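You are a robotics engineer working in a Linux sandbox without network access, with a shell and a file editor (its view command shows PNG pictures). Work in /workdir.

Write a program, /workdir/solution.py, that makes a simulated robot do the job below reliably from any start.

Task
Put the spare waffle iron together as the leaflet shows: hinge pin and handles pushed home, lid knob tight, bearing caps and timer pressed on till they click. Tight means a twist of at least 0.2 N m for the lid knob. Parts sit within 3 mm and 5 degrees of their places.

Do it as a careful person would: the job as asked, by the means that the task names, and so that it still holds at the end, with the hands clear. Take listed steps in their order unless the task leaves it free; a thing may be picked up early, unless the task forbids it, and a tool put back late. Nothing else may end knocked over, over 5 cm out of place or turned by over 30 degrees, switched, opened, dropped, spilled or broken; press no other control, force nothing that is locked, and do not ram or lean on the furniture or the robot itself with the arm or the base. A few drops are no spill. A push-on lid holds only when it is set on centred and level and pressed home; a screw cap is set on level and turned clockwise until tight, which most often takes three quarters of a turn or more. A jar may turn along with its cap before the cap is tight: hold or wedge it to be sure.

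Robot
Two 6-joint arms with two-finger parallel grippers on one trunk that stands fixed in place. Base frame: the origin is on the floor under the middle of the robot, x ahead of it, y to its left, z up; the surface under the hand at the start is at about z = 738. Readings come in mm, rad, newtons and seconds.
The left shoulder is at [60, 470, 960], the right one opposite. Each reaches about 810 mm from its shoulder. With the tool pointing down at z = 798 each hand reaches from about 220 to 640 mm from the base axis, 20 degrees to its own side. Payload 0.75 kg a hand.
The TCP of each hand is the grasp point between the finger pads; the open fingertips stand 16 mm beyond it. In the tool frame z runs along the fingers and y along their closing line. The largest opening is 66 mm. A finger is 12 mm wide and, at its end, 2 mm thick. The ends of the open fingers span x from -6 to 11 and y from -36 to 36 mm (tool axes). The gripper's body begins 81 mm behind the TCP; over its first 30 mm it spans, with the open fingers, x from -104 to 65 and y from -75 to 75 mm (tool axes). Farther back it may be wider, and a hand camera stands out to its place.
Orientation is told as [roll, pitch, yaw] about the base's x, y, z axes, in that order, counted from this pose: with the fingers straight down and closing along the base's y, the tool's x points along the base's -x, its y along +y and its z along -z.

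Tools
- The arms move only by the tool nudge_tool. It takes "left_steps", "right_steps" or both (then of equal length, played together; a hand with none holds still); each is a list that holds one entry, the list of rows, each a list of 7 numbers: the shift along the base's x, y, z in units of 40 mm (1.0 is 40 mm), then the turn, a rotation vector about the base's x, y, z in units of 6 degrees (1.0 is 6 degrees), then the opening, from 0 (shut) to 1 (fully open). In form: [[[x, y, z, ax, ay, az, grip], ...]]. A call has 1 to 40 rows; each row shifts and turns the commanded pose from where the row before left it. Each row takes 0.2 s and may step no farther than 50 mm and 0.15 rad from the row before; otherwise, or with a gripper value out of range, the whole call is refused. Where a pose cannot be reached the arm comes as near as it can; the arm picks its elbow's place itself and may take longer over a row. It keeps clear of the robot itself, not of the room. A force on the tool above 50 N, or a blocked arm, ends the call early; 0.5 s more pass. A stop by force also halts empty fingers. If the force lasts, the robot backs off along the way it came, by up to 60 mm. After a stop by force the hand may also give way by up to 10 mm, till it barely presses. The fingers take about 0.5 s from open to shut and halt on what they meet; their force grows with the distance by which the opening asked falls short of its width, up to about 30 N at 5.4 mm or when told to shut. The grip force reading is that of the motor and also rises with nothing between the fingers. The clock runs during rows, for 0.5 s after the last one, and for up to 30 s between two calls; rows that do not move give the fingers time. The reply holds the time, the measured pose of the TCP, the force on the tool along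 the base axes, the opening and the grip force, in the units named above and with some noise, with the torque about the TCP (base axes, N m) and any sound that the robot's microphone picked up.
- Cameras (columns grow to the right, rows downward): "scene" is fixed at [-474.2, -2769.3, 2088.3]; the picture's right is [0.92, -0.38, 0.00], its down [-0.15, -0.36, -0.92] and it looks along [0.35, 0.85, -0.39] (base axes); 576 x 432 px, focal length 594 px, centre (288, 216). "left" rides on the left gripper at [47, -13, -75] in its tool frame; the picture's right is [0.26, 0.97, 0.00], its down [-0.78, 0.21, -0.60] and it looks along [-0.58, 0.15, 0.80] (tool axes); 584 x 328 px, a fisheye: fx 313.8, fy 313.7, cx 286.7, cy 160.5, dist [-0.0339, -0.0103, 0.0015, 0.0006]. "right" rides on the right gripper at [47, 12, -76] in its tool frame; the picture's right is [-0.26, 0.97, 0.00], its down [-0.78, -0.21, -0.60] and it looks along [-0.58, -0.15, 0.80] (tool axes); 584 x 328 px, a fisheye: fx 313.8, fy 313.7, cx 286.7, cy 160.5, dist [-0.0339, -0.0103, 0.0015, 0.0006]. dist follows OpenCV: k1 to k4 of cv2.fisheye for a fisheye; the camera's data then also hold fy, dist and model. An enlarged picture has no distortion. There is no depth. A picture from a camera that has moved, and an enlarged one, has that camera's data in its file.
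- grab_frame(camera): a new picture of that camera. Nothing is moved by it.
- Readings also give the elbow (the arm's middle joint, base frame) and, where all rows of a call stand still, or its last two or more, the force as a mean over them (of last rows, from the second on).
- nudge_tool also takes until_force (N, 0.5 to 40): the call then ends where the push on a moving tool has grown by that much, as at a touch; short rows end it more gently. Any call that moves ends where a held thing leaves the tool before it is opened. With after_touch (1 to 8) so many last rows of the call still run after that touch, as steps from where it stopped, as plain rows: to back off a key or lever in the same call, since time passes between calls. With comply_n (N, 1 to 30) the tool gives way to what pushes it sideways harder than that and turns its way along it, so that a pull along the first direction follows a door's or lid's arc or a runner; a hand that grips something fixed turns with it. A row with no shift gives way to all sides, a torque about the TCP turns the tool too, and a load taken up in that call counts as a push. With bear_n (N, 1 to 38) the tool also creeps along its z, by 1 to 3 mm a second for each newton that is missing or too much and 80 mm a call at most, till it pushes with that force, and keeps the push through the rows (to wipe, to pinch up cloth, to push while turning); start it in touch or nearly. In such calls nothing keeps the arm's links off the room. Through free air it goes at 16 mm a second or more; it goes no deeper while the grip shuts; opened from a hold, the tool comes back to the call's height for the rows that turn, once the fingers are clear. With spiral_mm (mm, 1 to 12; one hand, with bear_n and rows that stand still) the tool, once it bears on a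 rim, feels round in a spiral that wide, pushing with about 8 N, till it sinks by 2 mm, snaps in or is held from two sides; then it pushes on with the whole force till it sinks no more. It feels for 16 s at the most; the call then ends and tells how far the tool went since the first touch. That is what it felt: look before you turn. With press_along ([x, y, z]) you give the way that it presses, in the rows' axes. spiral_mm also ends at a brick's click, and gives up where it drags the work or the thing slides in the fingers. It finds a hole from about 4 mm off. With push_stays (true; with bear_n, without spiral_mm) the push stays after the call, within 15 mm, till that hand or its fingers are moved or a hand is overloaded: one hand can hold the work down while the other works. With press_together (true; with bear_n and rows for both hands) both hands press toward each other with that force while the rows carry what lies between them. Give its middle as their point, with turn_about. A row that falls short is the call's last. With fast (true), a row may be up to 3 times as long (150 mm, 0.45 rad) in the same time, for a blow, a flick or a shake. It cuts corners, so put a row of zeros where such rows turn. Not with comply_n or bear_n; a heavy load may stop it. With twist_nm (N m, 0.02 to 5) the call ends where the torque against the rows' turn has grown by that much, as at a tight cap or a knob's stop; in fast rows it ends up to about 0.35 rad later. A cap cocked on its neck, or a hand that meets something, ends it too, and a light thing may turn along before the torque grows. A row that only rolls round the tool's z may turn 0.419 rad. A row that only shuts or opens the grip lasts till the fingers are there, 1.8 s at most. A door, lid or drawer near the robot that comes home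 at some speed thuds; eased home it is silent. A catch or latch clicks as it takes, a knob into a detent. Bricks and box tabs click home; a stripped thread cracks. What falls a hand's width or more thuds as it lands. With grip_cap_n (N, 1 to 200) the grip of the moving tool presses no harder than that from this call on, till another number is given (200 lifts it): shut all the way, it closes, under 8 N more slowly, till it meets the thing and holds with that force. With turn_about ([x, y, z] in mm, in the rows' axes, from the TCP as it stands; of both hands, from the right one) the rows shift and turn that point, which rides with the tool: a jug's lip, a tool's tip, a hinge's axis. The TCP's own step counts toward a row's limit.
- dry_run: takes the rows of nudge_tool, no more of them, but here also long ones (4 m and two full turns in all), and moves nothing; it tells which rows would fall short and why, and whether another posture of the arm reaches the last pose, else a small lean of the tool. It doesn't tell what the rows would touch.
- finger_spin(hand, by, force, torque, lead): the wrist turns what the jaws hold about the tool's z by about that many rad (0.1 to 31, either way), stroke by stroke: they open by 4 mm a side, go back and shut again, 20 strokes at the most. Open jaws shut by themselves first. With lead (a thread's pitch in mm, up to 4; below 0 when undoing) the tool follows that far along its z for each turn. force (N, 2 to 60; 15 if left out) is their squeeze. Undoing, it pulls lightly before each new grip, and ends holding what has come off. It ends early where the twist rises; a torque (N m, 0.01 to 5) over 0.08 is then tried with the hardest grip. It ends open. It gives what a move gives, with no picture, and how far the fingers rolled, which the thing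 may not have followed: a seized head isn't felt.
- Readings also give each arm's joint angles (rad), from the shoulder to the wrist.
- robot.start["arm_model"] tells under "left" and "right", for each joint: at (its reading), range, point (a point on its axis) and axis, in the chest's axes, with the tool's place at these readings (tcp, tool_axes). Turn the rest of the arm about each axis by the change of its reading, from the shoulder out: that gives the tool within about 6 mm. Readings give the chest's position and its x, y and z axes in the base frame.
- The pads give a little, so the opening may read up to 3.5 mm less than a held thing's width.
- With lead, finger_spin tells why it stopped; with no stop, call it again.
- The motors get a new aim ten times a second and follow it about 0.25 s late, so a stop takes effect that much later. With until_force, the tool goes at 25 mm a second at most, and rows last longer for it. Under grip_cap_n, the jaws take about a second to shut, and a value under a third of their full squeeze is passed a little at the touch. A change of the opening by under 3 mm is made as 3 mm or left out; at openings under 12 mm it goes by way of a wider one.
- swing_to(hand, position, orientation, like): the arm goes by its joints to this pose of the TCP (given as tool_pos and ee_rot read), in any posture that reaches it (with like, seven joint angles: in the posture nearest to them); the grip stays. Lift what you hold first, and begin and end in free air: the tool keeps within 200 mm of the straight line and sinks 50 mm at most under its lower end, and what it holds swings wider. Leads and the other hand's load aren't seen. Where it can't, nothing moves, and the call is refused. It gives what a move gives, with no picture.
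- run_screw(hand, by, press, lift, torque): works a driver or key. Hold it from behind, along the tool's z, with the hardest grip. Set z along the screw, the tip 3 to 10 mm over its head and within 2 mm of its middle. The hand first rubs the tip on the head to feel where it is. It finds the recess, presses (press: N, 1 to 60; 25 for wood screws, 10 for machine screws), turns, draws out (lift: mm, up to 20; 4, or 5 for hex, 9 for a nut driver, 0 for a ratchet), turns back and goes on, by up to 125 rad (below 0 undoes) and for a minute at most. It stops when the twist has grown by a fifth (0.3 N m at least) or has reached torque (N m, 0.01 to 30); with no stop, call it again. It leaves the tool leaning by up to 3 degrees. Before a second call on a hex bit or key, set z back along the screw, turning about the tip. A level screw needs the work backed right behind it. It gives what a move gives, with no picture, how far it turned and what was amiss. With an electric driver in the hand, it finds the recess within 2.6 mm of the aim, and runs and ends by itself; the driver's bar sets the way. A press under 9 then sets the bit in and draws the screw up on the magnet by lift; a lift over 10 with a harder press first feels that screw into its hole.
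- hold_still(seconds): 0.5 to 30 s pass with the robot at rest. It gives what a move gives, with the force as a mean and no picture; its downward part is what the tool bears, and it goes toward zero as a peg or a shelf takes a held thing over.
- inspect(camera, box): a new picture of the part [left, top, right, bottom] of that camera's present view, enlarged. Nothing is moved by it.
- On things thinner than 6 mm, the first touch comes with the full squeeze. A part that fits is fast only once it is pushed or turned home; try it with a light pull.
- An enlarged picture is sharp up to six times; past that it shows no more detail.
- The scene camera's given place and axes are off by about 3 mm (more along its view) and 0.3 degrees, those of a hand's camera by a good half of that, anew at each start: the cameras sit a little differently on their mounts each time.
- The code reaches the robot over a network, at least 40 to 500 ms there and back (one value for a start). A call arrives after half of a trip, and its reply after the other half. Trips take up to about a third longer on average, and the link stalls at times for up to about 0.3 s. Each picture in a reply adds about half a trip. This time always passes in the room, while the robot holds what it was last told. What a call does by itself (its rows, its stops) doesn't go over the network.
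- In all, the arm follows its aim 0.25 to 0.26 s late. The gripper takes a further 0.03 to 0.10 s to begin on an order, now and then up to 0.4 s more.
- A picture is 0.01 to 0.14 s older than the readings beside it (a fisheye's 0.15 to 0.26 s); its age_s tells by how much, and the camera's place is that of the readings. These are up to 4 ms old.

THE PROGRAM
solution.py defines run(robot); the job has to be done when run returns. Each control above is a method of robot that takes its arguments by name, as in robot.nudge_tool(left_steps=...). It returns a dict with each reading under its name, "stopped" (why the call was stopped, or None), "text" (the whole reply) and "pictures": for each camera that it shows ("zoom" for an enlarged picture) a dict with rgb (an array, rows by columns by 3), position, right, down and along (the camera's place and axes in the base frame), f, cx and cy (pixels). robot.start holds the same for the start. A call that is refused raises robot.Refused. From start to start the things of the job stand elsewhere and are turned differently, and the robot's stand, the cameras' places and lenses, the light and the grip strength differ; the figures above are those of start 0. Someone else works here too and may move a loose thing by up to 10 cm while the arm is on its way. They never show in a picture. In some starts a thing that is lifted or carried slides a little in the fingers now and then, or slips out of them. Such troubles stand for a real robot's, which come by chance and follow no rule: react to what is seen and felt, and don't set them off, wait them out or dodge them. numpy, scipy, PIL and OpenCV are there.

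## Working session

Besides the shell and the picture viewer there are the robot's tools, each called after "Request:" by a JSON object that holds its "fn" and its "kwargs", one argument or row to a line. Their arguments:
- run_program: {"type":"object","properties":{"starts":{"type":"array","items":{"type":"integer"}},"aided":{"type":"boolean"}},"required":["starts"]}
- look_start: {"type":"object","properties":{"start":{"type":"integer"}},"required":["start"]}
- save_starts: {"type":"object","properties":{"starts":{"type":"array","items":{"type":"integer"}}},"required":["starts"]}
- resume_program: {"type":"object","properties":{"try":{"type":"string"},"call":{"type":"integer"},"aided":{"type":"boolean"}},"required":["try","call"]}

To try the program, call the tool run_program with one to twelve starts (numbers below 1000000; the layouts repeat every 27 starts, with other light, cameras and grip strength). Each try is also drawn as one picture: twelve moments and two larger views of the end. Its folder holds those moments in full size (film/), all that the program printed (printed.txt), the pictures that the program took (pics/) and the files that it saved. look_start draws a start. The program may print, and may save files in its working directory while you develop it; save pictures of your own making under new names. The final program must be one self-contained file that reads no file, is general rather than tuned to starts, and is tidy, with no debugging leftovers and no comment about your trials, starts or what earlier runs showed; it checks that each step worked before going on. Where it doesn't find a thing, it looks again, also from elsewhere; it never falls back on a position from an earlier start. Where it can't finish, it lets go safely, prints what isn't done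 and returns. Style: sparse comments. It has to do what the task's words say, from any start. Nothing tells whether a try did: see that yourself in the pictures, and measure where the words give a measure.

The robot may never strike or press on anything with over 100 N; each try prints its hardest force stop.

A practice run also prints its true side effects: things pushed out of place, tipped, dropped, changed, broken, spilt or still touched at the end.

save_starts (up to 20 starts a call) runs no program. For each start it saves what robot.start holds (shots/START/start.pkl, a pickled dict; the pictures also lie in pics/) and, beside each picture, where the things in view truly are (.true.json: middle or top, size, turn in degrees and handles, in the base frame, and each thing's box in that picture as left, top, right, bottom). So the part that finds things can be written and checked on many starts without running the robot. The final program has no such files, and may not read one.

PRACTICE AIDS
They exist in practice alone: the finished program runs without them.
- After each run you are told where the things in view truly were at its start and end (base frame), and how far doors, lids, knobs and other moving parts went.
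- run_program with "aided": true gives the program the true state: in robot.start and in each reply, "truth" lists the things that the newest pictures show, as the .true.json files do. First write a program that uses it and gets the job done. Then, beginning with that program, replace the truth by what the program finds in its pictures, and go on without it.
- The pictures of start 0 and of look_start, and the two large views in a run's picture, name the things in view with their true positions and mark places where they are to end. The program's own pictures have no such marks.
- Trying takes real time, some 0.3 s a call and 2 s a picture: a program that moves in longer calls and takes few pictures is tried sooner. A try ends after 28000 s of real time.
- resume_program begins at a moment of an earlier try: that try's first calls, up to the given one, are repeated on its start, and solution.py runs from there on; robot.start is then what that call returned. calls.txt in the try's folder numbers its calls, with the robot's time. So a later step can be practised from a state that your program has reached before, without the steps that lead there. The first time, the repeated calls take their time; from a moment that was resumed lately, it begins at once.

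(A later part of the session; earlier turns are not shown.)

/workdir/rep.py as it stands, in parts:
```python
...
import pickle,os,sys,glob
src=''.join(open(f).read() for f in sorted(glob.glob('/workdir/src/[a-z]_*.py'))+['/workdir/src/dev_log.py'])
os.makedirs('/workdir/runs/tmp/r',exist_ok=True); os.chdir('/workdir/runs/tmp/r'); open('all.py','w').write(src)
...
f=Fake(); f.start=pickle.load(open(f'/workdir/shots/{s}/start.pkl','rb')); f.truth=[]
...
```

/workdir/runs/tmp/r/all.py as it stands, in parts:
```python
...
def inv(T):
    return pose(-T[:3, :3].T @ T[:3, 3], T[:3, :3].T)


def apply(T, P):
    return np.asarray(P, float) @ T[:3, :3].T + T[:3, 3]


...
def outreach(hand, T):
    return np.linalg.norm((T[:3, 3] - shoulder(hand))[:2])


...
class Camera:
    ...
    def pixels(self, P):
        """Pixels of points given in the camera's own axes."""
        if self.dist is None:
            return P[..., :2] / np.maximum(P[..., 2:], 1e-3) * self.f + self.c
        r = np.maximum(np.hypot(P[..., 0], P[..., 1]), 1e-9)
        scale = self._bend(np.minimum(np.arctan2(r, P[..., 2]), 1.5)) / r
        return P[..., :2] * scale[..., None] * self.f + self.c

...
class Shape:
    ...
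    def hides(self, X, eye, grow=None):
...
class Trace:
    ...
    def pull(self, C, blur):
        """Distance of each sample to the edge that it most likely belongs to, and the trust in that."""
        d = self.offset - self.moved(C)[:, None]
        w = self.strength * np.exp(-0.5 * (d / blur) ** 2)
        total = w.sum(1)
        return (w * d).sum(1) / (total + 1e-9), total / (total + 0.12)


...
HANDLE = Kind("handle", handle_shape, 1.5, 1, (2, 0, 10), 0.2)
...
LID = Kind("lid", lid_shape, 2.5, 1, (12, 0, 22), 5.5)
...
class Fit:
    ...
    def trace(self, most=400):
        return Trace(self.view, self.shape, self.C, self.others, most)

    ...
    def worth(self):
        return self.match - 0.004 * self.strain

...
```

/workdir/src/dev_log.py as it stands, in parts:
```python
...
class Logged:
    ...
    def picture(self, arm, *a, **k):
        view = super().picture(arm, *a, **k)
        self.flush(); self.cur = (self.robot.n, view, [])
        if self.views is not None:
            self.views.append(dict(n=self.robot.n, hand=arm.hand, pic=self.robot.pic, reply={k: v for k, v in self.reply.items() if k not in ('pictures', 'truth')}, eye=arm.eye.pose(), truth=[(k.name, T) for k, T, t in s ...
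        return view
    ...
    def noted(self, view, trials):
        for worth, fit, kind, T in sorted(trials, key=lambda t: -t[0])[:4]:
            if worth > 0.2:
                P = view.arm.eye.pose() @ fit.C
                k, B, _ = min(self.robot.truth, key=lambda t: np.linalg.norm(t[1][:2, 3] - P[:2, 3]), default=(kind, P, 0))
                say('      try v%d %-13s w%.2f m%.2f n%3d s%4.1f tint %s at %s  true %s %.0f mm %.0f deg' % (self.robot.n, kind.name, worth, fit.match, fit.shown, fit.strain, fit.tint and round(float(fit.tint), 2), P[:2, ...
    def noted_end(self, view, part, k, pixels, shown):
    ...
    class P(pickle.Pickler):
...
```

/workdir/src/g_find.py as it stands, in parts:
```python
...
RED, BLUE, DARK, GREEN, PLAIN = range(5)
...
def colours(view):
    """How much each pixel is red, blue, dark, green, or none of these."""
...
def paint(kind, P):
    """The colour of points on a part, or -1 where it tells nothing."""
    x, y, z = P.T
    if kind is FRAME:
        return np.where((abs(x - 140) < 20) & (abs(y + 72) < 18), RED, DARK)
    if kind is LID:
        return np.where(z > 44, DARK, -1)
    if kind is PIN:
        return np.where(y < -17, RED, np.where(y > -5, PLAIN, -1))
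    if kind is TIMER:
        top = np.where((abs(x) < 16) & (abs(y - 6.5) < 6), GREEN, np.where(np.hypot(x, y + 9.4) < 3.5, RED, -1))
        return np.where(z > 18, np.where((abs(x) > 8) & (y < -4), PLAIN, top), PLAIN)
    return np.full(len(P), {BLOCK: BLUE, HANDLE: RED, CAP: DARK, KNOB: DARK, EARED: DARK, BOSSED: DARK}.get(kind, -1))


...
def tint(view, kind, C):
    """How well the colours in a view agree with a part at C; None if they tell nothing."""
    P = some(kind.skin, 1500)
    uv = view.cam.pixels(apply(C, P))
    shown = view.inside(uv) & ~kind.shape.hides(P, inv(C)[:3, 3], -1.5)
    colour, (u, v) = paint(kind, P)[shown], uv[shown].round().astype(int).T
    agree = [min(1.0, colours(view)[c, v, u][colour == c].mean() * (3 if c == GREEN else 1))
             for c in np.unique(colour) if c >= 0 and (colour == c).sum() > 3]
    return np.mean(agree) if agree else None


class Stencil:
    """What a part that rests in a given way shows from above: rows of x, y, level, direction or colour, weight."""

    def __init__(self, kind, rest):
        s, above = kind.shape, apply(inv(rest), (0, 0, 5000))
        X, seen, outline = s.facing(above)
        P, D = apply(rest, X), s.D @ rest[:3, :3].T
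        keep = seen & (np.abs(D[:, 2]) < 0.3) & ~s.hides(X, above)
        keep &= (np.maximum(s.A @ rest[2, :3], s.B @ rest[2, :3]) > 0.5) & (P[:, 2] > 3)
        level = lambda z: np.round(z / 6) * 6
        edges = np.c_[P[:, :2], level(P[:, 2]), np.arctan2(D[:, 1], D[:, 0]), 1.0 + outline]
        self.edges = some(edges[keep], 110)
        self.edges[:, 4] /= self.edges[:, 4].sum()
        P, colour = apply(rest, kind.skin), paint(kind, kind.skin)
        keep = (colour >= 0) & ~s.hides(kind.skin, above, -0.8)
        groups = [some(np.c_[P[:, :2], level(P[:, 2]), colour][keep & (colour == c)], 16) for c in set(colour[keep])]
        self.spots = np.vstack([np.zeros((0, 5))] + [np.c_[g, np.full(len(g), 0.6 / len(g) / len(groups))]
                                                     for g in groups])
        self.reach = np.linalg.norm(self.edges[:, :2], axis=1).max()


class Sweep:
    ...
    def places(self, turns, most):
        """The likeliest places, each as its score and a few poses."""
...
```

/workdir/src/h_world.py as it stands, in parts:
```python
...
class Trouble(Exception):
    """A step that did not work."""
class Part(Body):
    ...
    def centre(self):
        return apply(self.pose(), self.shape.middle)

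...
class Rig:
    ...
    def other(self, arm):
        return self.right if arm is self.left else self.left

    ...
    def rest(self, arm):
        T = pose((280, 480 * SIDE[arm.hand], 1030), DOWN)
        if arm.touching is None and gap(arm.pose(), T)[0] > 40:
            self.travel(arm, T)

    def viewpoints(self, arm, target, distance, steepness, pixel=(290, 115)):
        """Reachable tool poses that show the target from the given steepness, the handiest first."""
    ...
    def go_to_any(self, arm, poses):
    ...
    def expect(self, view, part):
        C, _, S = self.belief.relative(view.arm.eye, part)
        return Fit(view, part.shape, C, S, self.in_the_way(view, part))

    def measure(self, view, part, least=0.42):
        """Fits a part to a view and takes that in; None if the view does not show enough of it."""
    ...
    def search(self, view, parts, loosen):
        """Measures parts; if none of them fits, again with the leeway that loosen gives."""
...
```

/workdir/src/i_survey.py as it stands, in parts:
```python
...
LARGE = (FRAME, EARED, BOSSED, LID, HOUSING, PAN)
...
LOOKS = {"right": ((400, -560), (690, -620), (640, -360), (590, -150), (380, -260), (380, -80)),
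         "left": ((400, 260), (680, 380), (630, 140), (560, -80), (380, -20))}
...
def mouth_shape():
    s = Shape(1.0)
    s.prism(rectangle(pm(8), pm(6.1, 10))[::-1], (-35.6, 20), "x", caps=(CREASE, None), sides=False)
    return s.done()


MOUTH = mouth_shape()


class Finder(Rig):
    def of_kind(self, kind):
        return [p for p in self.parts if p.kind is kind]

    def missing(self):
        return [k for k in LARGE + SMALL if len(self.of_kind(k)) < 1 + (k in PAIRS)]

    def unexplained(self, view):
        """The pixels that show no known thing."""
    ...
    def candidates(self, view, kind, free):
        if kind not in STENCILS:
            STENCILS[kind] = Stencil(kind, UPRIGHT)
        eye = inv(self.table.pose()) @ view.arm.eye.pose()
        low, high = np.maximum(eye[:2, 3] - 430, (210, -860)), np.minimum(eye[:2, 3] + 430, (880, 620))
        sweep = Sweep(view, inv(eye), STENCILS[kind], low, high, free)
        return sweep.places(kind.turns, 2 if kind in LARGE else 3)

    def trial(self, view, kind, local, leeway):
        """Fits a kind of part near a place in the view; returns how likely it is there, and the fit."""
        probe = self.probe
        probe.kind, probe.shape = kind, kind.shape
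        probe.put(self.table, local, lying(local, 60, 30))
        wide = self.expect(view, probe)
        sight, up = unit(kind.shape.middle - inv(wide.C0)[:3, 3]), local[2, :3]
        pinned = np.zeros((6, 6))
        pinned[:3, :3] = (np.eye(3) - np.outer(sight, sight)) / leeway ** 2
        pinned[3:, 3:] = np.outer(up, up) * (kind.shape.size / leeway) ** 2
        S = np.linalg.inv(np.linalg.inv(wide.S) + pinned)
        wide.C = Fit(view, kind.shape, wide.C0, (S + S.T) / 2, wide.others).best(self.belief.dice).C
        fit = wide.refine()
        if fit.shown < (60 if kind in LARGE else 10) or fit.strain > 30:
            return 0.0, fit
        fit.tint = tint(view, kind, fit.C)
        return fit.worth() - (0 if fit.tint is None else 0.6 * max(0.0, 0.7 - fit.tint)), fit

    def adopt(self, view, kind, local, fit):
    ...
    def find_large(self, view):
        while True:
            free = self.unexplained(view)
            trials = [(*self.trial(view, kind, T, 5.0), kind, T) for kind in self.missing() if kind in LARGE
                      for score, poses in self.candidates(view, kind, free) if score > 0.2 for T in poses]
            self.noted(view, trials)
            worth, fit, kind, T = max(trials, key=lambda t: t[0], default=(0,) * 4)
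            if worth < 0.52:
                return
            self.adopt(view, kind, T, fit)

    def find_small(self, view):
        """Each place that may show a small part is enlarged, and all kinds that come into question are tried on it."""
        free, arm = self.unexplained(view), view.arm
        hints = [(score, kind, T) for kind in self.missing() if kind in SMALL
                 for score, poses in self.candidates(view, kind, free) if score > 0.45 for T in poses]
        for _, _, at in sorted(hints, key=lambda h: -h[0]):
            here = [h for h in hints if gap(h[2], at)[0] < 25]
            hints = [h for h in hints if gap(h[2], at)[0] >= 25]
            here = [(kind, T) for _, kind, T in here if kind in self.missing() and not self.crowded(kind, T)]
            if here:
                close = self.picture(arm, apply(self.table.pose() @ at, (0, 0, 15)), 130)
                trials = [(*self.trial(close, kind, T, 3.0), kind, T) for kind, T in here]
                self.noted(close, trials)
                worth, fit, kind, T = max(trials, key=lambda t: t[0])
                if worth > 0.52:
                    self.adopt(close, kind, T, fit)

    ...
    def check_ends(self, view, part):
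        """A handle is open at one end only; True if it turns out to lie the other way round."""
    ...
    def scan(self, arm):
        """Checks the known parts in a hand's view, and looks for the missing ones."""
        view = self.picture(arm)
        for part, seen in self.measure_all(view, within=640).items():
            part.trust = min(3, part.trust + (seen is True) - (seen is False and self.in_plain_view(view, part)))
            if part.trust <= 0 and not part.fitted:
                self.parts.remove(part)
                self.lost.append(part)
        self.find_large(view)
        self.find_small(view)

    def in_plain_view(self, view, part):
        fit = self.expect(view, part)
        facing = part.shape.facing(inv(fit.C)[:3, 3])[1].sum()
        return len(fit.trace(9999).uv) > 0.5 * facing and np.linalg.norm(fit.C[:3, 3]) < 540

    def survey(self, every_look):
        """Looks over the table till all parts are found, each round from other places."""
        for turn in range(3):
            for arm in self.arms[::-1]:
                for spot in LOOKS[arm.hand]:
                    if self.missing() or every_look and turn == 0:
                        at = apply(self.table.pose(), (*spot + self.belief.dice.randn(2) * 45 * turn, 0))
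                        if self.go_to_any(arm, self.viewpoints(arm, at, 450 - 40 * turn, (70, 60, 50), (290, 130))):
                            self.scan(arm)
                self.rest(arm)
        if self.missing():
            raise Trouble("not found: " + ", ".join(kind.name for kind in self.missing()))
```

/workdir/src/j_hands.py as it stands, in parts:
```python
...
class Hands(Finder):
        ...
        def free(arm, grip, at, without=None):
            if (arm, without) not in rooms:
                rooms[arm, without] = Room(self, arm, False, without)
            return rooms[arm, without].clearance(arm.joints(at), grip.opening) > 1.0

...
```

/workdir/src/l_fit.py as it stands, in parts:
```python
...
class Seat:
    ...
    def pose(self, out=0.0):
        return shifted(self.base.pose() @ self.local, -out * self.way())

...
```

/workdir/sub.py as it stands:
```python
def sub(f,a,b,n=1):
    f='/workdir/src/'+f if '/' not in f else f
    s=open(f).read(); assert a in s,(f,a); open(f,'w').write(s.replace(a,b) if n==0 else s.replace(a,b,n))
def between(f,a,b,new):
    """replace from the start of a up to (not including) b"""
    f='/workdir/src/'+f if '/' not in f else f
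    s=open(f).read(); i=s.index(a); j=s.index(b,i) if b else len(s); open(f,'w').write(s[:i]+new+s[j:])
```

```bash
cd /workdir && cat > tmp/p.py <<'EOF'
from sub import *
sub('g_find.py','''    if kind is LID:
        return np.where(z > 44, DARK, -1)
''','')
sub('g_find.py','''             for c in np.unique(colour) if c >= 0 and (colour == c).sum() > 3]
    return np.mean(agree) if agree else None
''','''             for c in np.unique(colour) if c >= 0 and (colour == c).sum() > 3]
    return np.mean(agree) if agree else None


def spill(view, kind, C, free):
    """How much of a part's main colour goes on beyond its outline."""
    uv = view.cam.pixels(apply(C, kind.coarse))
    body = cv2.fillConvexPoly(np.zeros(free.shape, np.uint8), cv2.convexHull(uv.round().astype(np.int32)), 1)
    beyond = cv2.distanceTransform(1 - body, cv2.DIST_L2, 3) * np.linalg.norm(C[:3, 3]) / view.cam.f[0]
    halo = (beyond > 5) & (beyond < 14) & view.free & free
    colour = np.bincount(paint(kind, kind.skin) % 9).argmax()
    return colours(view)[colour][halo].mean() if colour < GREEN and halo.any() else 0.0
''')
sub('i_survey.py','''    def trial(self, view, kind, local, leeway):''','''    def trial(self, view, kind, local, leeway, free):''')
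sub('i_survey.py','''        fit.tint = tint(view, kind, fit.C)
        return fit.worth() - (0 if fit.tint is None else 0.6 * max(0.0, 0.7 - fit.tint)), fit
''','''        fit.tint, fit.spill, fit.share = tint(view, kind, fit.C), spill(view, kind, fit.C, free), share_shown(fit)
        return fit.worth() - (0 if fit.tint is None else 0.8 * max(0.0, 0.5 - fit.tint)), fit
''')
sub('i_survey.py','self.trial(view, kind, T, 5.0)','self.trial(view, kind, T, 5.0, free)')
sub('i_survey.py','''                trials = [(*self.trial(close, kind, T, 3.0), kind, T) for kind, T in here]
''','''                free = self.unexplained(close)
                trials = [(*self.trial(close, kind, T, 3.0, free), kind, T) for kind, T in here]
''')
sub('i_survey.py','''        fit = self.expect(view, part)
        facing = part.shape.facing(inv(fit.C)[:3, 3])[1].sum()
        return len(fit.trace(9999).uv) > 0.5 * facing and np.linalg.norm(fit.C[:3, 3]) < 540
''','''        fit = self.expect(view, part)
        return share_shown(fit) > 0.7 and np.linalg.norm(fit.C[:3, 3]) < 540
''')
sub('i_survey.py','''MOUTH = mouth_shape()
''','''MOUTH = mouth_shape()


def share_shown(fit):
    """The share of a part's edges that is neither outside the view nor behind another thing."""
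    eye = inv(fit.C)[:3, 3]
    X, seen, _ = fit.shape.facing(eye)
    return len(fit.trace(9999).uv) / (~fit.shape.hides(X[seen], eye)).sum()
''')
sub('dev_log.py',"tint %s at %s","tint %s sp%.2f sh%.2f at %s")
sub('dev_log.py',"round(float(fit.tint), 2), P[:2","round(float(fit.tint), 2), fit.spill, fit.share, P[:2")
EOF
python tmp/p.py 2>&1 || PYTHONPATH=. python tmp/p.py; python rep.py 016_start24 12; grep -E "=== view|try v|end v" runs/tmp/r/out.txt | cut -c1-150 | head -120
```

```text
missing [] cpu 31.886681529
=== view 14 right cpu 2
      try v14 eared grid    w0.77 m0.77 n146 s 0.2 tint 0.95 sp0.05 sh0.53 at [616. 103.]  true eared grid 3 mm 1 deg
      try v14 eared grid    w0.77 m0.77 n146 s 0.1 tint 0.95 sp0.05 sh0.53 at [616. 103.]  true eared grid 3 mm 1 deg
      try v14 frame         w0.76 m0.76 n164 s 1.4 tint 0.75 sp0.28 sh0.78 at [ 634. -217.]  true frame 6 mm -0 deg
      try v14 frame         w0.75 m0.76 n164 s 1.5 tint 0.75 sp0.28 sh0.78 at [ 634. -217.]  true frame 6 mm -0 deg
      try v14 frame         w0.75 m0.77 n164 s 5.1 tint 0.75 sp0.28 sh0.78 at [ 640. -221.]  true frame 13 mm 0 deg
      try v14 frame         w0.74 m0.77 n164 s 5.1 tint 0.75 sp0.28 sh0.78 at [ 640. -221.]  true frame 13 mm 0 deg
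      try v14 drip pan      w0.61 m0.62 n185 s 2.4 tint None sp0.00 sh0.95 at [ 644. -205.]  true frame 13 mm -89 deg
      try v14 drip pan      w0.61 m0.71 n207 s25.5 tint None sp0.00 sh0.81 at [ 625. -222.]  true frame 13 mm -0 deg
      try v14 drip pan      w0.65 m0.66 n105 s 2.1 tint None sp0.00 sh0.80 at [ 695. -687.]  true drip pan 5 mm 0 deg
      try v14 drip pan      w0.49 m0.52 n114 s 6.0 tint None sp0.00 sh0.83 at [ 689. -683.]  true drip pan 3 mm 90 deg
      try v14 drip pan      w0.33 m0.34 n155 s 3.8 tint None sp0.00 sh0.83 at [ 628. -481.]  true handle 51 mm -61 deg
      try v14 housing       w0.31 m0.34 n159 s 6.5 tint None sp0.00 sh0.88 at [ 556. -408.]  true handle 52 mm 107 deg
      try v14 lid           w0.42 m0.43 n192 s 3.4 tint None sp0.00 sh0.73 at [504. -83.]  true bearing cap 63 mm -8 deg
      try v14 housing       w0.32 m0.33 n159 s 2.3 tint None sp0.00 sh0.86 at [ 545. -407.]  true handle 60 mm 104 deg
      try v14 lid           w0.30 m0.33 n143 s 6.2 tint None sp0.00 sh0.75 at [ 605. -470.]  true handle 27 mm -162 deg
      try v14 lid           w0.29 m0.30 n144 s 2.5 tint None sp0.00 sh0.78 at [ 607. -472.]  true handle 30 mm 166 deg
      try v14 handle        w0.84 m0.84 n 58 s 0.3 tint 0.86 sp0.00 sh1.00 at [ 595. -449.]  true handle 6 mm -1 deg
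      try v14 handle        w0.83 m0.83 n 55 s 0.4 tint 0.85 sp0.01 sh1.00 at [ 595. -449.]  true handle 6 mm 179 deg
      try v14 lid knob      w0.77 m0.78 n 46 s 2.5 tint 1.0 sp0.38 sh1.00 at [ 436. -170.]  true lid knob 8 mm 0 deg
      try v14 bearing cap   w0.47 m0.48 n 69 s 0.6 tint 0.7 sp0.13 sh1.00 at [ 446. -177.]  true lid knob 17 mm 71 deg
      try v14 bearing cap   w0.43 m0.43 n 55 s 1.0 tint 0.6 sp0.17 sh1.00 at [ 441. -181.]  true lid knob 15 mm 35 deg
      try v14 handle        w0.63 m0.63 n 68 s 0.5 tint 0.92 sp0.04 sh1.00 at [ 484. -349.]  true handle 6 mm -0 deg
      try v14 handle        w0.61 m0.61 n 66 s 0.4 tint 0.92 sp0.00 sh1.00 at [ 484. -349.]  true handle 6 mm 180 deg
      try v14 handle        w0.35 m0.35 n 60 s 0.8 tint 0.75 sp0.17 sh0.91 at [ 481. -367.]  true handle 17 mm 179 deg
      try v14 hinge pin     w0.61 m0.63 n 33 s 6.7 tint 0.65 sp0.04 sh0.73 at [237. 110.]  true housing 181 mm 179 deg
      try v14 timer         w0.22 m0.42 n 66 s 6.6 tint 0.29 sp0.00 sh0.93 at [247.  81.]  true housing 198 mm 178 deg
      try v14 bearing block w0.78 m0.78 n 83 s 1.0 tint 0.52 sp0.00 sh1.00 at [ 490. -185.]  true bearing block 7 mm -0 deg
      try v14 timer         w0.68 m0.70 n 60 s 0.5 tint 0.47 sp0.00 sh1.00 at [ 713. -473.]  true timer 9 mm 3 deg
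      try v14 bearing cap   w0.47 m0.65 n 54 s 1.6 tint 0.27 sp0.00 sh1.00 at [ 699. -462.]  true timer 8 mm 89 deg
      try v14 timer         w0.38 m0.67 n 60 s 0.4 tint 0.14 sp0.00 sh1.00 at [ 711. -473.]  true timer 8 mm -179 deg
      try v14 bearing cap   w0.25 m0.36 n 37 s 0.1 tint 0.37 sp0.09 sh0.50 at [ 452. -344.]  true handle 27 mm 90 deg
=== view 16 right cpu 23
      try v16 lid           w0.56 m0.57 n121 s 1.5 tint None sp0.00 sh0.66 at [ 440. -556.]  true lid 6 mm 79 deg
      try v16 housing       w0.52 m0.52 n120 s 1.7 tint None sp0.00 sh0.55 at [ 440. -554.]  true lid 8 mm 78 deg
      try v16 lid           w0.51 m0.51 n111 s 1.1 tint None sp0.00 sh0.67 at [ 440. -556.]  true lid 7 mm 51 deg
      try v16 lid           w0.50 m0.53 n182 s 6.8 tint None sp0.00 sh0.58 at [ 302. -384.]  true hinge pin 86 mm -154 deg
      try v16 housing       w0.56 m0.63 n113 s16.8 tint None sp0.00 sh0.48 at [372. 250.]  true housing 12 mm 0 deg
      try v16 housing       w0.44 m0.45 n175 s 1.4 tint None sp0.00 sh0.46 at [ 313. -410.]  true hinge pin 102 mm -152 deg
      try v16 bossed grid   w0.35 m0.36 n107 s 1.0 tint 0.5 sp0.41 sh0.64 at [254. -92.]  true bearing cap 66 mm -1 deg
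      try v16 bossed grid   w0.26 m0.27 n119 s 2.1 tint 0.79 sp0.49 sh0.76 at [ 194. -133.]  true bearing cap 122 mm 1 deg
      try v16 bossed grid   w0.35 m0.36 n106 s 1.0 tint 0.49 sp0.41 sh0.64 at [254. -92.]  true bearing cap 67 mm -1 deg
      try v16 bossed grid   w0.23 m0.24 n108 s 1.7 tint 0.72 sp0.46 sh0.74 at [ 201. -150.]  true bearing cap 119 mm 1 deg
      try v16 bearing cap   w0.74 m0.75 n 58 s 1.9 tint 0.87 sp0.07 sh1.00 at [463. -43.]  true bearing cap 9 mm 0 deg
      try v16 bearing cap   w0.63 m0.64 n 62 s 1.3 tint 0.97 sp0.18 sh1.00 at [ 321. -115.]  true bearing cap 7 mm -0 deg
      try v16 bearing block w0.61 m0.62 n 67 s 0.6 tint 0.55 sp0.00 sh1.00 at [ 444. -108.]  true bearing block 7 mm -0 deg
=== view 18 right cpu 29
=== view 20 right cpu 29
=== view 23 left cpu 29
      try v23 bossed grid   w0.76 m0.78 n 74 s 3.7 tint 0.93 sp0.03 sh0.47 at [601. 354.]  true bossed grid 8 mm -0 deg
=== view 25 left cpu 31
=== view 27 left cpu 31
=== view 29 left cpu 32
```

```bash
cd /workdir && rm -f tmp/a.png; python -c "
import cv2,numpy as np
ims=[cv2.resize(cv2.imread(f'runs/tmp/r/v{n:04d}.jpg'),None,fx=2,fy=2) for n in (14,16)]
cv2.imwrite('tmp/a.png',np.vstack(ims))"
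```

```text
(no output)
```

View /workdir/tmp/a.png

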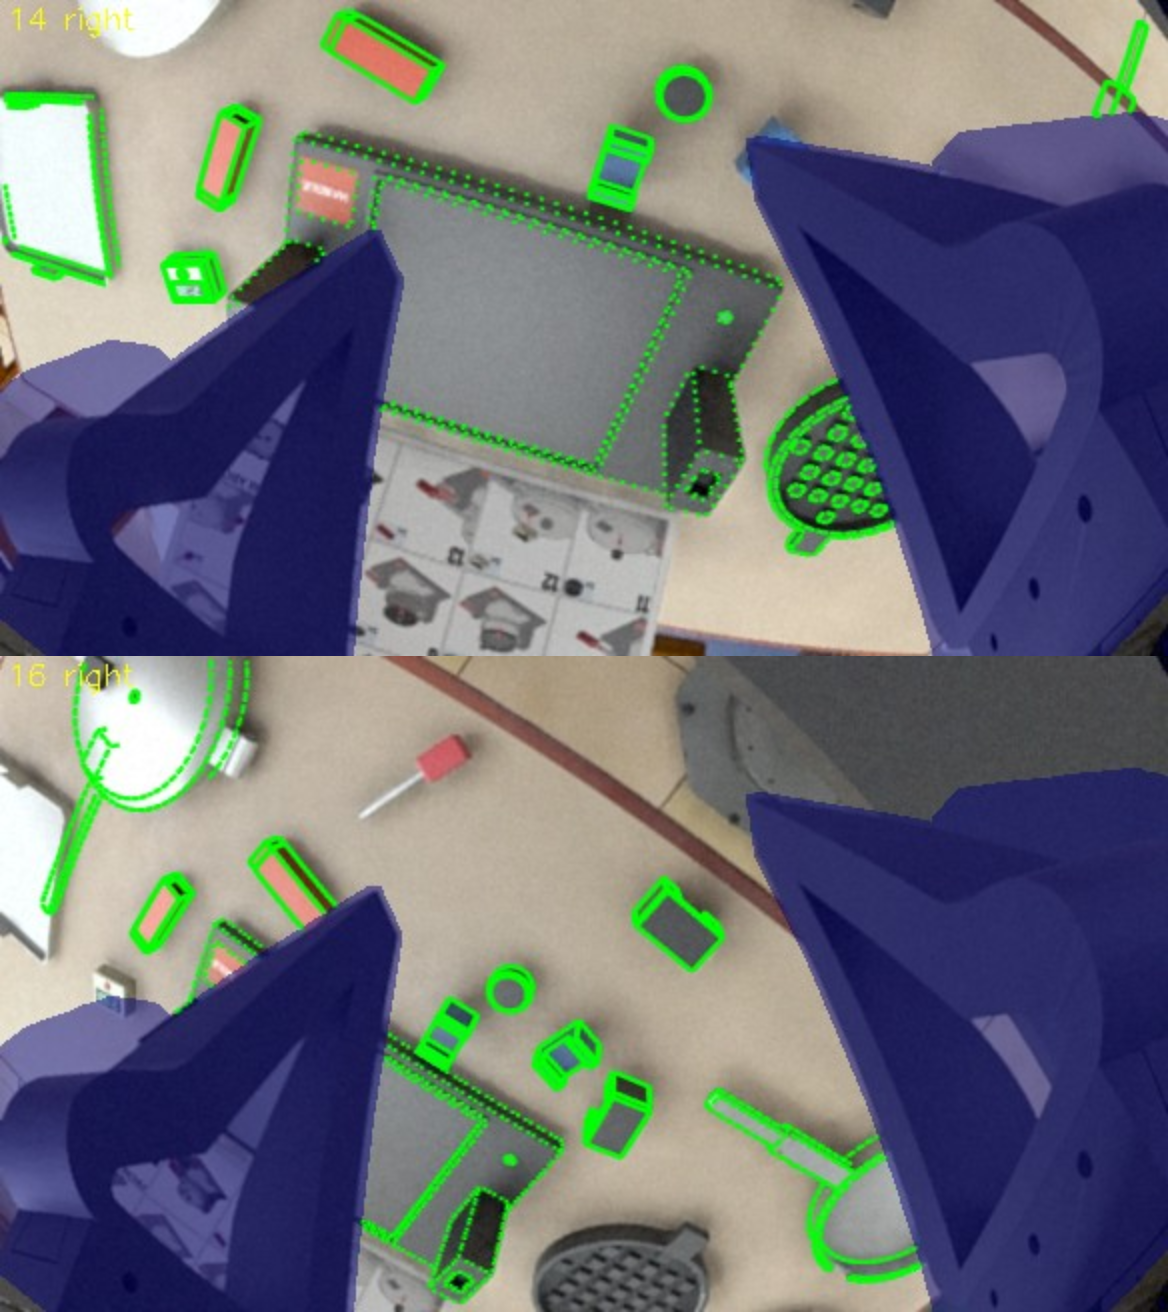

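```bash
cd /workdir && cat > tmp/p.py <<'EOF'
from sub import *
between('i_survey.py','def share_shown(fit):','class Finder(Rig):','''def by_thirds(fit):
    """For each third of a part's length: the share of its edges that is in view, and the share of those that fits."""
    eye = inv(fit.C)[:3, 3]
    X, seen, _ = fit.shape.facing(eye)
    seen[seen] = ~fit.shape.hides(X[seen], eye)
    along = X[:, np.ptp(X[:, :2], axis=0).argmax()]
    third = np.digitize(along, np.percentile(along[seen], (33, 67)))
    t = fit.trace(9999)
    if len(t.uv) < 12:
        return np.zeros((2, 3))
    t.search(4)
    trust = t.pull(fit.C, max(1.0, 0.25 * fit.view.cam.f[0] / np.linalg.norm(eye)))[1]
    shown = np.bincount(third[t.index], minlength=3)
    return shown / (np.bincount(third[seen], minlength=3) + 1e-9), np.bincount(third[t.index], trust, 3) / (shown + 1e-9)


''')
sub('i_survey.py','''        fit.tint, fit.spill, fit.share = tint(view, kind, fit.C), spill(view, kind, fit.C, free), share_shown(fit)
        return fit.worth() - (0 if fit.tint is None else 0.8 * max(0.0, 0.5 - fit.tint)), fit
''','''        fit.tint, (fit.share, fit.weakest) = tint(view, kind, fit.C), np.min(by_thirds(fit), axis=1)
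        doubts = (0.5 - fit.tint, (0.45 if kind in LARGE else 0.75) - fit.share, 0.35 - fit.weakest)
        return fit.worth() - sum(max(0.0, d) for d in doubts), fit
''')
sub('i_survey.py','leeway, free):','leeway):')
sub('i_survey.py','5.0, free)','5.0)')
sub('i_survey.py','''                free = self.unexplained(close)
''','')
sub('i_survey.py','3.0, free)','3.0)')
sub('i_survey.py','share_shown(fit) > 0.7','by_thirds(fit)[0].mean() > 0.7')
between('g_find.py','def spill(','class Stencil:','')
sub('g_find.py','''a part at C; None if they tell nothing."""''','''a part at C."""''')
sub('g_find.py','if agree else None','if agree else 1.0')
sub('dev_log.py',"sp%.2f sh%.2f","wk%.2f sh%.2f")
sub('dev_log.py',"fit.spill","fit.weakest")
sub('i_survey.py','''        return sweep.places(kind.turns, 2 if kind in LARGE else 3)
''','''        return [(score, poses) for score, poses in sweep.places(kind.turns, 2 if kind in LARGE else 3)
                if np.linalg.norm((poses[0] - eye)[:3, 3]) < 600]
''')
between('i_survey.py','    def survey(self, every_look):',None,'''    def look_at(self, arm, at, distance):
        if self.go_to_any(arm, self.viewpoints(arm, at, distance, (70, 60, 50, 40), (290, 120))):
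            self.scan(arm)

    def survey(self):
        """Looks over the table till each part has been seen twice, in each round from other places."""
        for turn in range(4):
            for arm in self.arms[::-1]:
                mine = lambda p: outreach(arm.hand, p.pose()) < outreach(self.other(arm).hand, p.pose())
                for spot in [p.centre()[:2] for p in self.lost if mine(p)] + list(LOOKS[arm.hand]):
                    if self.missing():
                        spot = spot + self.belief.dice.randn(2) * 30 * turn
                        self.look_at(arm, apply(self.table.pose(), (*spot, 0)), 450 - 35 * turn)
                for part in filter(mine, list(self.parts)):
                    if part in self.parts and part.trust < 2:
                        self.look_at(arm, part.centre(), 260 + part.shape.size + 20 * turn)
                self.rest(arm)
        if self.missing():
            raise Trouble("not found: " + ", ".join(kind.name for kind in self.missing()))
''')
sub('i_survey.py','''            if part.trust <= 0 and not part.fitted:
''','''            if seen and part.kind is HANDLE and not part.fitted and part.sense < 1:
                close = self.picture(arm, part.centre(), 110)
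                if self.measure(close, part):
                    self.check_ends(close, part)
            if part.trust <= 0 and not part.fitted:
''')
EOF
PYTHONPATH=. python tmp/p.py; for r in "016_start24 12" "012_start16 14" "012_start2 14"; do python rep.py $r; grep -E "=== view|try v|end v" runs/tmp/r/out.txt | grep -vE "w0\.[0-3]" | cut -c1-150 | head -60; done
```

```text
missing [] cpu 44.594701569
=== view 14 right cpu 2
      try v14 frame         w0.71 m0.76 n164 s 1.4 tint 0.75 wk0.75 sh0.40 at [ 634. -217.]  true frame 6 mm -0 deg
      try v14 frame         w0.71 m0.76 n164 s 1.5 tint 0.75 wk0.76 sh0.40 at [ 634. -217.]  true frame 6 mm -0 deg
      try v14 drip pan      w0.66 m0.73 n210 s 5.1 tint 1.0 wk0.60 sh0.41 at [ 621. -218.]  true frame 14 mm 0 deg
      try v14 drip pan      w0.66 m0.72 n210 s 5.2 tint 1.0 wk0.60 sh0.40 at [ 621. -218.]  true frame 14 mm 0 deg
      try v14 eared grid    w0.43 m0.76 n147 s 4.6 tint 0.94 wk0.69 sh0.14 at [623. 114.]  true eared grid 12 mm 1 deg
      try v14 eared grid    w0.42 m0.68 n149 s 5.1 tint 0.92 wk0.64 sh0.21 at [622. 114.]  true eared grid 12 mm -90 deg
      try v14 eared grid    w0.41 m0.67 n151 s 5.2 tint 0.92 wk0.65 sh0.21 at [622. 114.]  true eared grid 12 mm -90 deg
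      try v14 handle        w0.84 m0.84 n 58 s 0.4 tint 0.85 wk0.79 sh1.00 at [ 596. -439.]  true handle 11 mm -0 deg
      try v14 handle        w0.82 m0.82 n 55 s 1.1 tint 0.85 wk0.66 sh1.00 at [ 597. -440.]  true handle 11 mm 179 deg
      try v14 lid knob      w0.76 m0.76 n 46 s 0.5 tint 1.0 wk0.69 sh1.00 at [ 437. -164.]  true lid knob 12 mm -2 deg
      try v14 handle        w0.63 m0.63 n 68 s 0.6 tint 0.91 wk0.59 sh1.00 at [ 487. -342.]  true handle 12 mm 0 deg
      try v14 handle        w0.61 m0.61 n 67 s 0.6 tint 0.92 wk0.58 sh1.00 at [ 487. -341.]  true handle 12 mm -180 deg
      try v14 bearing block w0.78 m0.78 n 83 s 2.1 tint 0.51 wk0.72 sh1.00 at [ 491. -179.]  true bearing block 11 mm 0 deg
      try v14 bearing cap   w0.51 m0.52 n 51 s 0.9 tint 0.85 wk0.50 sh1.00 at [705. 119.]  true eared grid 93 mm -6 deg
      try v14 bearing cap   w0.45 m0.50 n 52 s 4.3 tint 0.7 wk0.32 sh1.00 at [710. 105.]  true eared grid 96 mm -87 deg
      try v14 timer         w0.66 m0.70 n 60 s 0.9 tint 0.47 wk0.66 sh1.00 at [ 716. -462.]  true timer 12 mm 4 deg
=== view 16 right cpu 20
      try v16 hinge pin     w0.79 m0.81 n 52 s 2.8 tint 0.95 wk0.79 sh1.00 at [ 366. -311.]  true hinge pin 11 mm -0 deg
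      try v16 bearing cap   w0.74 m0.75 n 58 s 2.5 tint 0.87 wk0.64 sh1.00 at [464. -38.]  true bearing cap 12 mm 0 deg
      try v16 bearing cap   w0.64 m0.65 n 62 s 1.4 tint 0.97 wk0.60 sh1.00 at [ 322. -110.]  true bearing cap 11 mm -1 deg
      try v16 bearing block w0.62 m0.62 n 67 s 0.6 tint 0.55 wk0.47 sh1.00 at [ 445. -103.]  true bearing block 11 mm -0 deg
=== view 18 right cpu 26
      try v18 drip pan      w0.64 m0.66 n188 s 7.1 tint 1.0 wk0.64 sh0.67 at [ 700. -682.]  true drip pan 9 mm 0 deg
      try v18 drip pan      w0.43 m0.45 n202 s 5.0 tint 1.0 wk0.39 sh0.66 at [ 531. -733.]  true drip pan 167 mm 3 deg
=== view 20 right cpu 32
      try v20 lid           w0.60 m0.61 n160 s 4.1 tint 1.0 wk0.57 sh0.73 at [ 443. -555.]  true lid 9 mm 0 deg
      try v20 lid           w0.45 m0.46 n166 s 2.8 tint 1.0 wk0.45 sh0.52 at [ 442. -555.]  true lid 9 mm 171 deg
      try v20 housing       w0.42 m0.43 n158 s 1.3 tint 1.0 wk0.38 sh0.81 at [ 445. -556.]  true lid 11 mm 1 deg
=== view 23 left cpu 36
      try v23 eared grid    w0.74 m0.77 n232 s 1.5 tint 0.86 wk0.78 sh0.43 at [622. 115.]  true eared grid 13 mm 0 deg
      try v23 eared grid    w0.73 m0.76 n233 s 1.3 tint 0.86 wk0.77 sh0.43 at [622. 115.]  true eared grid 13 mm 0 deg
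      try v23 bossed grid   w0.67 m0.73 n150 s15.8 tint 0.88 wk0.57 sh0.57 at [635. 114.]  true eared grid 23 mm 1 deg
      try v23 eared grid    w0.66 m0.67 n230 s 1.3 tint 0.8 wk0.68 sh0.57 at [622. 115.]  true eared grid 13 mm -90 deg
      try v23 bossed grid   w0.51 m0.78 n 74 s 4.0 tint 0.93 wk0.66 sh0.19 at [604. 357.]  true bossed grid 13 mm -0 deg
=== view 25 left cpu 40
=== view 27 left cpu 42
      try v27 housing       w0.73 m0.73 n169 s 0.3 tint 1.0 wk0.70 sh1.00 at [367. 250.]  true housing 9 mm 1 deg
      try v27 housing       w0.60 m0.60 n170 s 0.3 tint 1.0 wk0.49 sh1.00 at [366. 250.]  true housing 9 mm -179 deg
=== view 29 left cpu 44
      try v29 bossed grid   w0.82 m0.82 n177 s 0.8 tint 0.94 wk0.78 sh1.00 at [603. 356.]  true bossed grid 11 mm -0 deg
      try v29 bossed grid   w0.82 m0.82 n177 s 0.8 tint 0.94 wk0.81 sh1.00 at [603. 356.]  true bossed grid 11 mm -0 deg
missing [] cpu 48.986309466
=== view 14 right cpu 2
      try v14 frame         w0.77 m0.78 n162 s 1.9 tint 0.78 wk0.75 sh0.64 at [ 618. -162.]  true frame 2 mm 5 deg
      try v14 frame         w0.76 m0.77 n162 s 1.8 tint 0.78 wk0.75 sh0.64 at [ 618. -162.]  true frame 2 mm 5 deg
      try v14 drip pan      w0.71 m0.73 n205 s 3.7 tint 1.0 wk0.61 sh1.00 at [ 608. -164.]  true frame 8 mm 5 deg
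      try v14 drip pan      w0.65 m0.66 n190 s 2.6 tint 1.0 wk0.50 sh1.00 at [ 621. -176.]  true frame 15 mm -85 deg
      try v14 handle        w0.85 m0.85 n 60 s 0.8 tint 0.73 wk0.76 sh1.00 at [ 534. -413.]  true handle 31 mm -175 deg
      try v14 handle        w0.79 m0.80 n 63 s 1.4 tint 0.72 wk0.75 sh1.00 at [ 534. -413.]  true handle 31 mm 5 deg
      try v14 bearing block w0.81 m0.83 n 73 s 6.0 tint 0.63 wk0.79 sh0.77 at [335. -55.]  true bearing block 3 mm 6 deg
      try v14 bearing block w0.41 m0.54 n 70 s 8.5 tint 0.63 wk0.53 sh0.66 at [334. -60.]  true bearing block 7 mm -84 deg
      try v14 bearing block w0.68 m0.72 n 82 s 7.9 tint 0.63 wk0.62 sh1.00 at [ 410. -101.]  true bearing block 5 mm 5 deg
      try v14 bearing block w0.43 m0.47 n 81 s 6.8 tint 0.5 wk0.34 sh1.00 at [ 407. -101.]  true bearing block 5 mm 89 deg
=== view 16 right cpu 19
      try v16 lid           w0.72 m0.73 n121 s 3.5 tint 1.0 wk0.63 sh0.69 at [ 359. -486.]  true lid 7 mm 2 deg
      try v16 lid           w0.49 m0.54 n130 s 0.3 tint 1.0 wk0.46 sh0.40 at [ 358. -485.]  true lid 8 mm 73 deg
      try v16 housing       w0.40 m0.44 n128 s 0.1 tint 1.0 wk0.32 sh0.71 at [ 358. -485.]  true lid 8 mm 2 deg
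      try v16 drip pan      w0.40 m0.45 n156 s13.5 tint 1.0 wk0.38 sh0.58 at [ 364. -490.]  true lid 12 mm 55 deg
      try v16 bearing cap   w0.82 m0.83 n 61 s 1.8 tint 0.88 wk0.78 sh1.00 at [ 324. -237.]  true bearing cap 5 mm 2 deg
      try v16 lid knob      w0.80 m0.80 n 41 s 0.7 tint 0.95 wk0.71 sh1.00 at [ 308. -158.]  true lid knob 5 mm 1 deg
      try v16 bearing cap   w0.71 m0.71 n 62 s 0.5 tint 1.0 wk0.61 sh1.00 at [ 336. -101.]  true bearing cap 6 mm 3 deg
      try v16 timer         w0.69 m0.73 n 85 s11.6 tint 0.76 wk0.64 sh1.00 at [ 386. -173.]  true timer 6 mm 1 deg
=== view 18 right cpu 27
      try v18 drip pan      w0.50 m0.58 n181 s20.1 tint 1.0 wk0.50 sh0.49 at [ 593. -666.]  true drip pan 7 mm -90 deg
      try v18 handle        w0.84 m0.85 n 56 s 1.4 tint 0.74 wk0.73 sh1.00 at [ 667. -427.]  true handle 4 mm 1 deg
      try v18 handle        w0.84 m0.85 n 56 s 1.5 tint 0.74 wk0.73 sh1.00 at [ 667. -427.]  true handle 4 mm 1 deg
      try v18 handle        w0.75 m0.75 n 67 s 1.7 tint 0.74 wk0.50 sh1.00 at [ 667. -427.]  true handle 4 mm -179 deg
=== view 20 right cpu 32
      try v20 drip pan      w0.76 m0.79 n218 s 6.7 tint 1.0 wk0.67 sh0.53 at [ 602. -671.]  true drip pan 4 mm -0 deg
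=== view 22 right cpu 37
      try v22 hinge pin     w0.64 m0.64 n 36 s 0.9 tint 0.5 wk0.58 sh1.00 at [ 555. -799.]  true drip pan 134 mm 84 deg
=== view 25 left cpu 40
      try v25 eared grid    w0.63 m0.77 n223 s 4.4 tint 0.98 wk0.77 sh0.32 at [632. 141.]  true eared grid 8 mm 1 deg
      try v25 eared grid    w0.62 m0.77 n223 s 4.5 tint 0.98 wk0.76 sh0.32 at [632. 141.]  true eared grid 8 mm 1 deg
      try v25 eared grid    w0.55 m0.72 n220 s 4.2 tint 0.92 wk0.70 sh0.30 at [633. 141.]  true eared grid 8 mm -89 deg
      try v25 eared grid    w0.55 m0.71 n220 s 4.4 tint 0.93 wk0.70 sh0.31 at [633. 141.]  true eared grid 8 mm -89 deg
=== view 27 left cpu 44
=== view 29 left cpu 46
      try v29 housing       w0.76 m0.76 n166 s 0.9 tint 1.0 wk0.67 sh0.81 at [390. 279.]  true housing 7 mm 0 deg
      try v29 housing       w0.64 m0.64 n165 s 0.2 tint 1.0 wk0.51 sh0.82 at [390. 279.]  true housing 7 mm -180 deg
      try v29 housing       w0.40 m0.46 n172 s 1.2 tint 1.0 wk0.30 sh0.45 at [287. 421.]  true housing 182 mm -0 deg
=== view 31 left cpu 48
=== view 33 left cpu 48
      try v33 bossed grid   w0.81 m0.81 n147 s 1.2 tint 0.89 wk0.73 sh1.00 at [752. 360.]  true bossed grid 10 mm -0 deg
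      try v33 bossed grid   w0.79 m0.80 n147 s 1.4 tint 0.89 wk0.72 sh1.00 at [752. 360.]  true bossed grid 10 mm -1 deg
missing [] cpu 47.394481557
=== view 14 right cpu 2
      try v14 frame         w0.79 m0.79 n165 s 0.9 tint 0.93 wk0.78 sh0.72 at [ 596. -167.]  true frame 14 mm 2 deg
      try v14 drip pan      w0.68 m0.70 n211 s 5.5 tint 1.0 wk0.60 sh1.00 at [ 586. -169.]  true frame 12 mm 2 deg
      try v14 drip pan      w0.65 m0.65 n197 s 1.3 tint 1.0 wk0.45 sh1.00 at [ 599. -181.]  true frame 27 mm -88 deg
      try v14 bossed grid   w0.42 m0.43 n108 s 0.6 tint 0.93 wk0.38 sh0.49 at [614.  29.]  true eared grid 113 mm 1 deg
      try v14 drip pan      w0.63 m0.64 n133 s 2.9 tint 1.0 wk0.60 sh0.80 at [ 657. -600.]  true drip pan 34 mm 1 deg
      try v14 drip pan      w0.55 m0.58 n134 s 7.1 tint 1.0 wk0.50 sh0.82 at [ 650. -608.]  true drip pan 24 mm -88 deg
      try v14 eared grid    w0.41 m0.68 n114 s 1.5 tint 0.99 wk0.66 sh0.19 at [605. 156.]  true eared grid 15 mm -87 deg
      try v14 timer         w0.45 m0.52 n 74 s 9.4 tint 0.46 wk0.40 sh1.00 at [ 655. -387.]  true handle 17 mm 9 deg
      try v14 handle        w0.42 m0.79 n 44 s 4.3 tint 0.78 wk0.59 sh0.40 at [ 669. -385.]  true handle 23 mm 1 deg
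      try v14 handle        w0.40 m0.82 n 43 s 0.3 tint 0.83 wk0.63 sh0.33 at [ 671. -384.]  true handle 25 mm 2 deg
      try v14 handle        w0.83 m0.84 n 61 s 2.1 tint 0.78 wk0.72 sh1.00 at [ 552. -371.]  true handle 20 mm 2 deg
      try v14 handle        w0.79 m0.79 n 64 s 1.9 tint 0.79 wk0.57 sh1.00 at [ 552. -371.]  true handle 20 mm -178 deg
      try v14 bearing cap   w0.74 m0.75 n 47 s 3.0 tint 1.0 wk0.71 sh0.82 at [438. -92.]  true bearing cap 12 mm 4 deg
      try v14 hinge pin     w0.70 m0.72 n 53 s 6.2 tint 0.82 wk0.57 sh0.76 at [ 415. -222.]  true hinge pin 12 mm 2 deg
      try v14 bearing block w0.73 m0.78 n 76 s 4.4 tint 0.47 wk0.74 sh1.00 at [376. -28.]  true bearing block 9 mm 2 deg
=== view 16 right cpu 22
      try v16 lid           w0.67 m0.68 n116 s 1.5 tint 1.0 wk0.54 sh0.87 at [ 380. -511.]  true lid 8 mm 1 deg
      try v16 bearing cap   w0.82 m0.83 n 60 s 1.2 tint 0.95 wk0.63 sh1.00 at [ 311. -148.]  true bearing cap 4 mm 0 deg
      try v16 lid knob      w0.84 m0.85 n 41 s 0.4 tint 0.96 wk0.78 sh1.00 at [ 304. -212.]  true lid knob 5 mm 1 deg
      try v16 bearing block w0.73 m0.79 n 63 s 1.9 tint 0.44 wk0.69 sh0.83 at [267. -89.]  true bearing block 5 mm 1 deg
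      try v16 timer         w0.58 m0.62 n 86 s 9.5 tint 0.73 wk0.62 sh1.00 at [ 347. -269.]  true timer 6 mm -1 deg
=== view 18 right cpu 30
      try v18 handle        w0.79 m0.79 n 61 s 0.6 tint 0.7 wk0.75 sh1.00 at [ 661. -400.]  true handle 6 mm 0 deg
      try v18 handle        w0.71 m0.71 n 64 s 0.5 tint 0.71 wk0.69 sh1.00 at [ 660. -400.]  true handle 6 mm -180 deg
      try v18 handle        w0.71 m0.71 n 64 s 0.6 tint 0.71 wk0.69 sh1.00 at [ 660. -400.]  true handle 6 mm -180 deg
      try v18 handle        w0.70 m0.71 n 63 s 2.8 tint 0.68 wk0.68 sh1.00 at [ 668. -397.]  true handle 14 mm -179 deg
=== view 20 right cpu 34
=== view 22 right cpu 37
=== view 25 left cpu 39
      try v25 eared grid    w0.74 m0.75 n229 s 1.4 tint 0.96 wk0.77 sh0.51 at [611. 149.]  true eared grid 7 mm 0 deg
      try v25 eared grid    w0.74 m0.75 n229 s 1.7 tint 0.96 wk0.77 sh0.51 at [611. 149.]  true eared grid 7 mm 0 deg
      try v25 bossed grid   w0.68 m0.70 n145 s 5.2 tint 0.97 wk0.52 sh0.63 at [619. 149.]  true eared grid 12 mm 2 deg
      try v25 eared grid    w0.67 m0.68 n226 s 1.4 tint 0.9 wk0.70 sh0.48 at [611. 149.]  true eared grid 7 mm -90 deg
=== view 27 left cpu 43
=== view 29 left cpu 44
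      try v29 housing       w0.68 m0.69 n167 s 2.9 tint 1.0 wk0.68 sh0.91 at [374. 301.]  true housing 6 mm 1 deg
      try v29 housing       w0.61 m0.61 n166 s 0.7 tint 1.0 wk0.50 sh0.94 at [374. 301.]  true housing 6 mm -180 deg
=== view 31 left cpu 46
      try v31 bossed grid   w0.49 m0.67 n 93 s 4.3 tint 0.99 wk0.64 sh0.28 at [694. 380.]  true bossed grid 14 mm 1 deg
=== view 33 left cpu 47
      try v33 bossed grid   w0.80 m0.80 n158 s 1.1 tint 0.91 wk0.78 sh1.00 at [697. 377.]  true bossed grid 10 mm 1 deg
```

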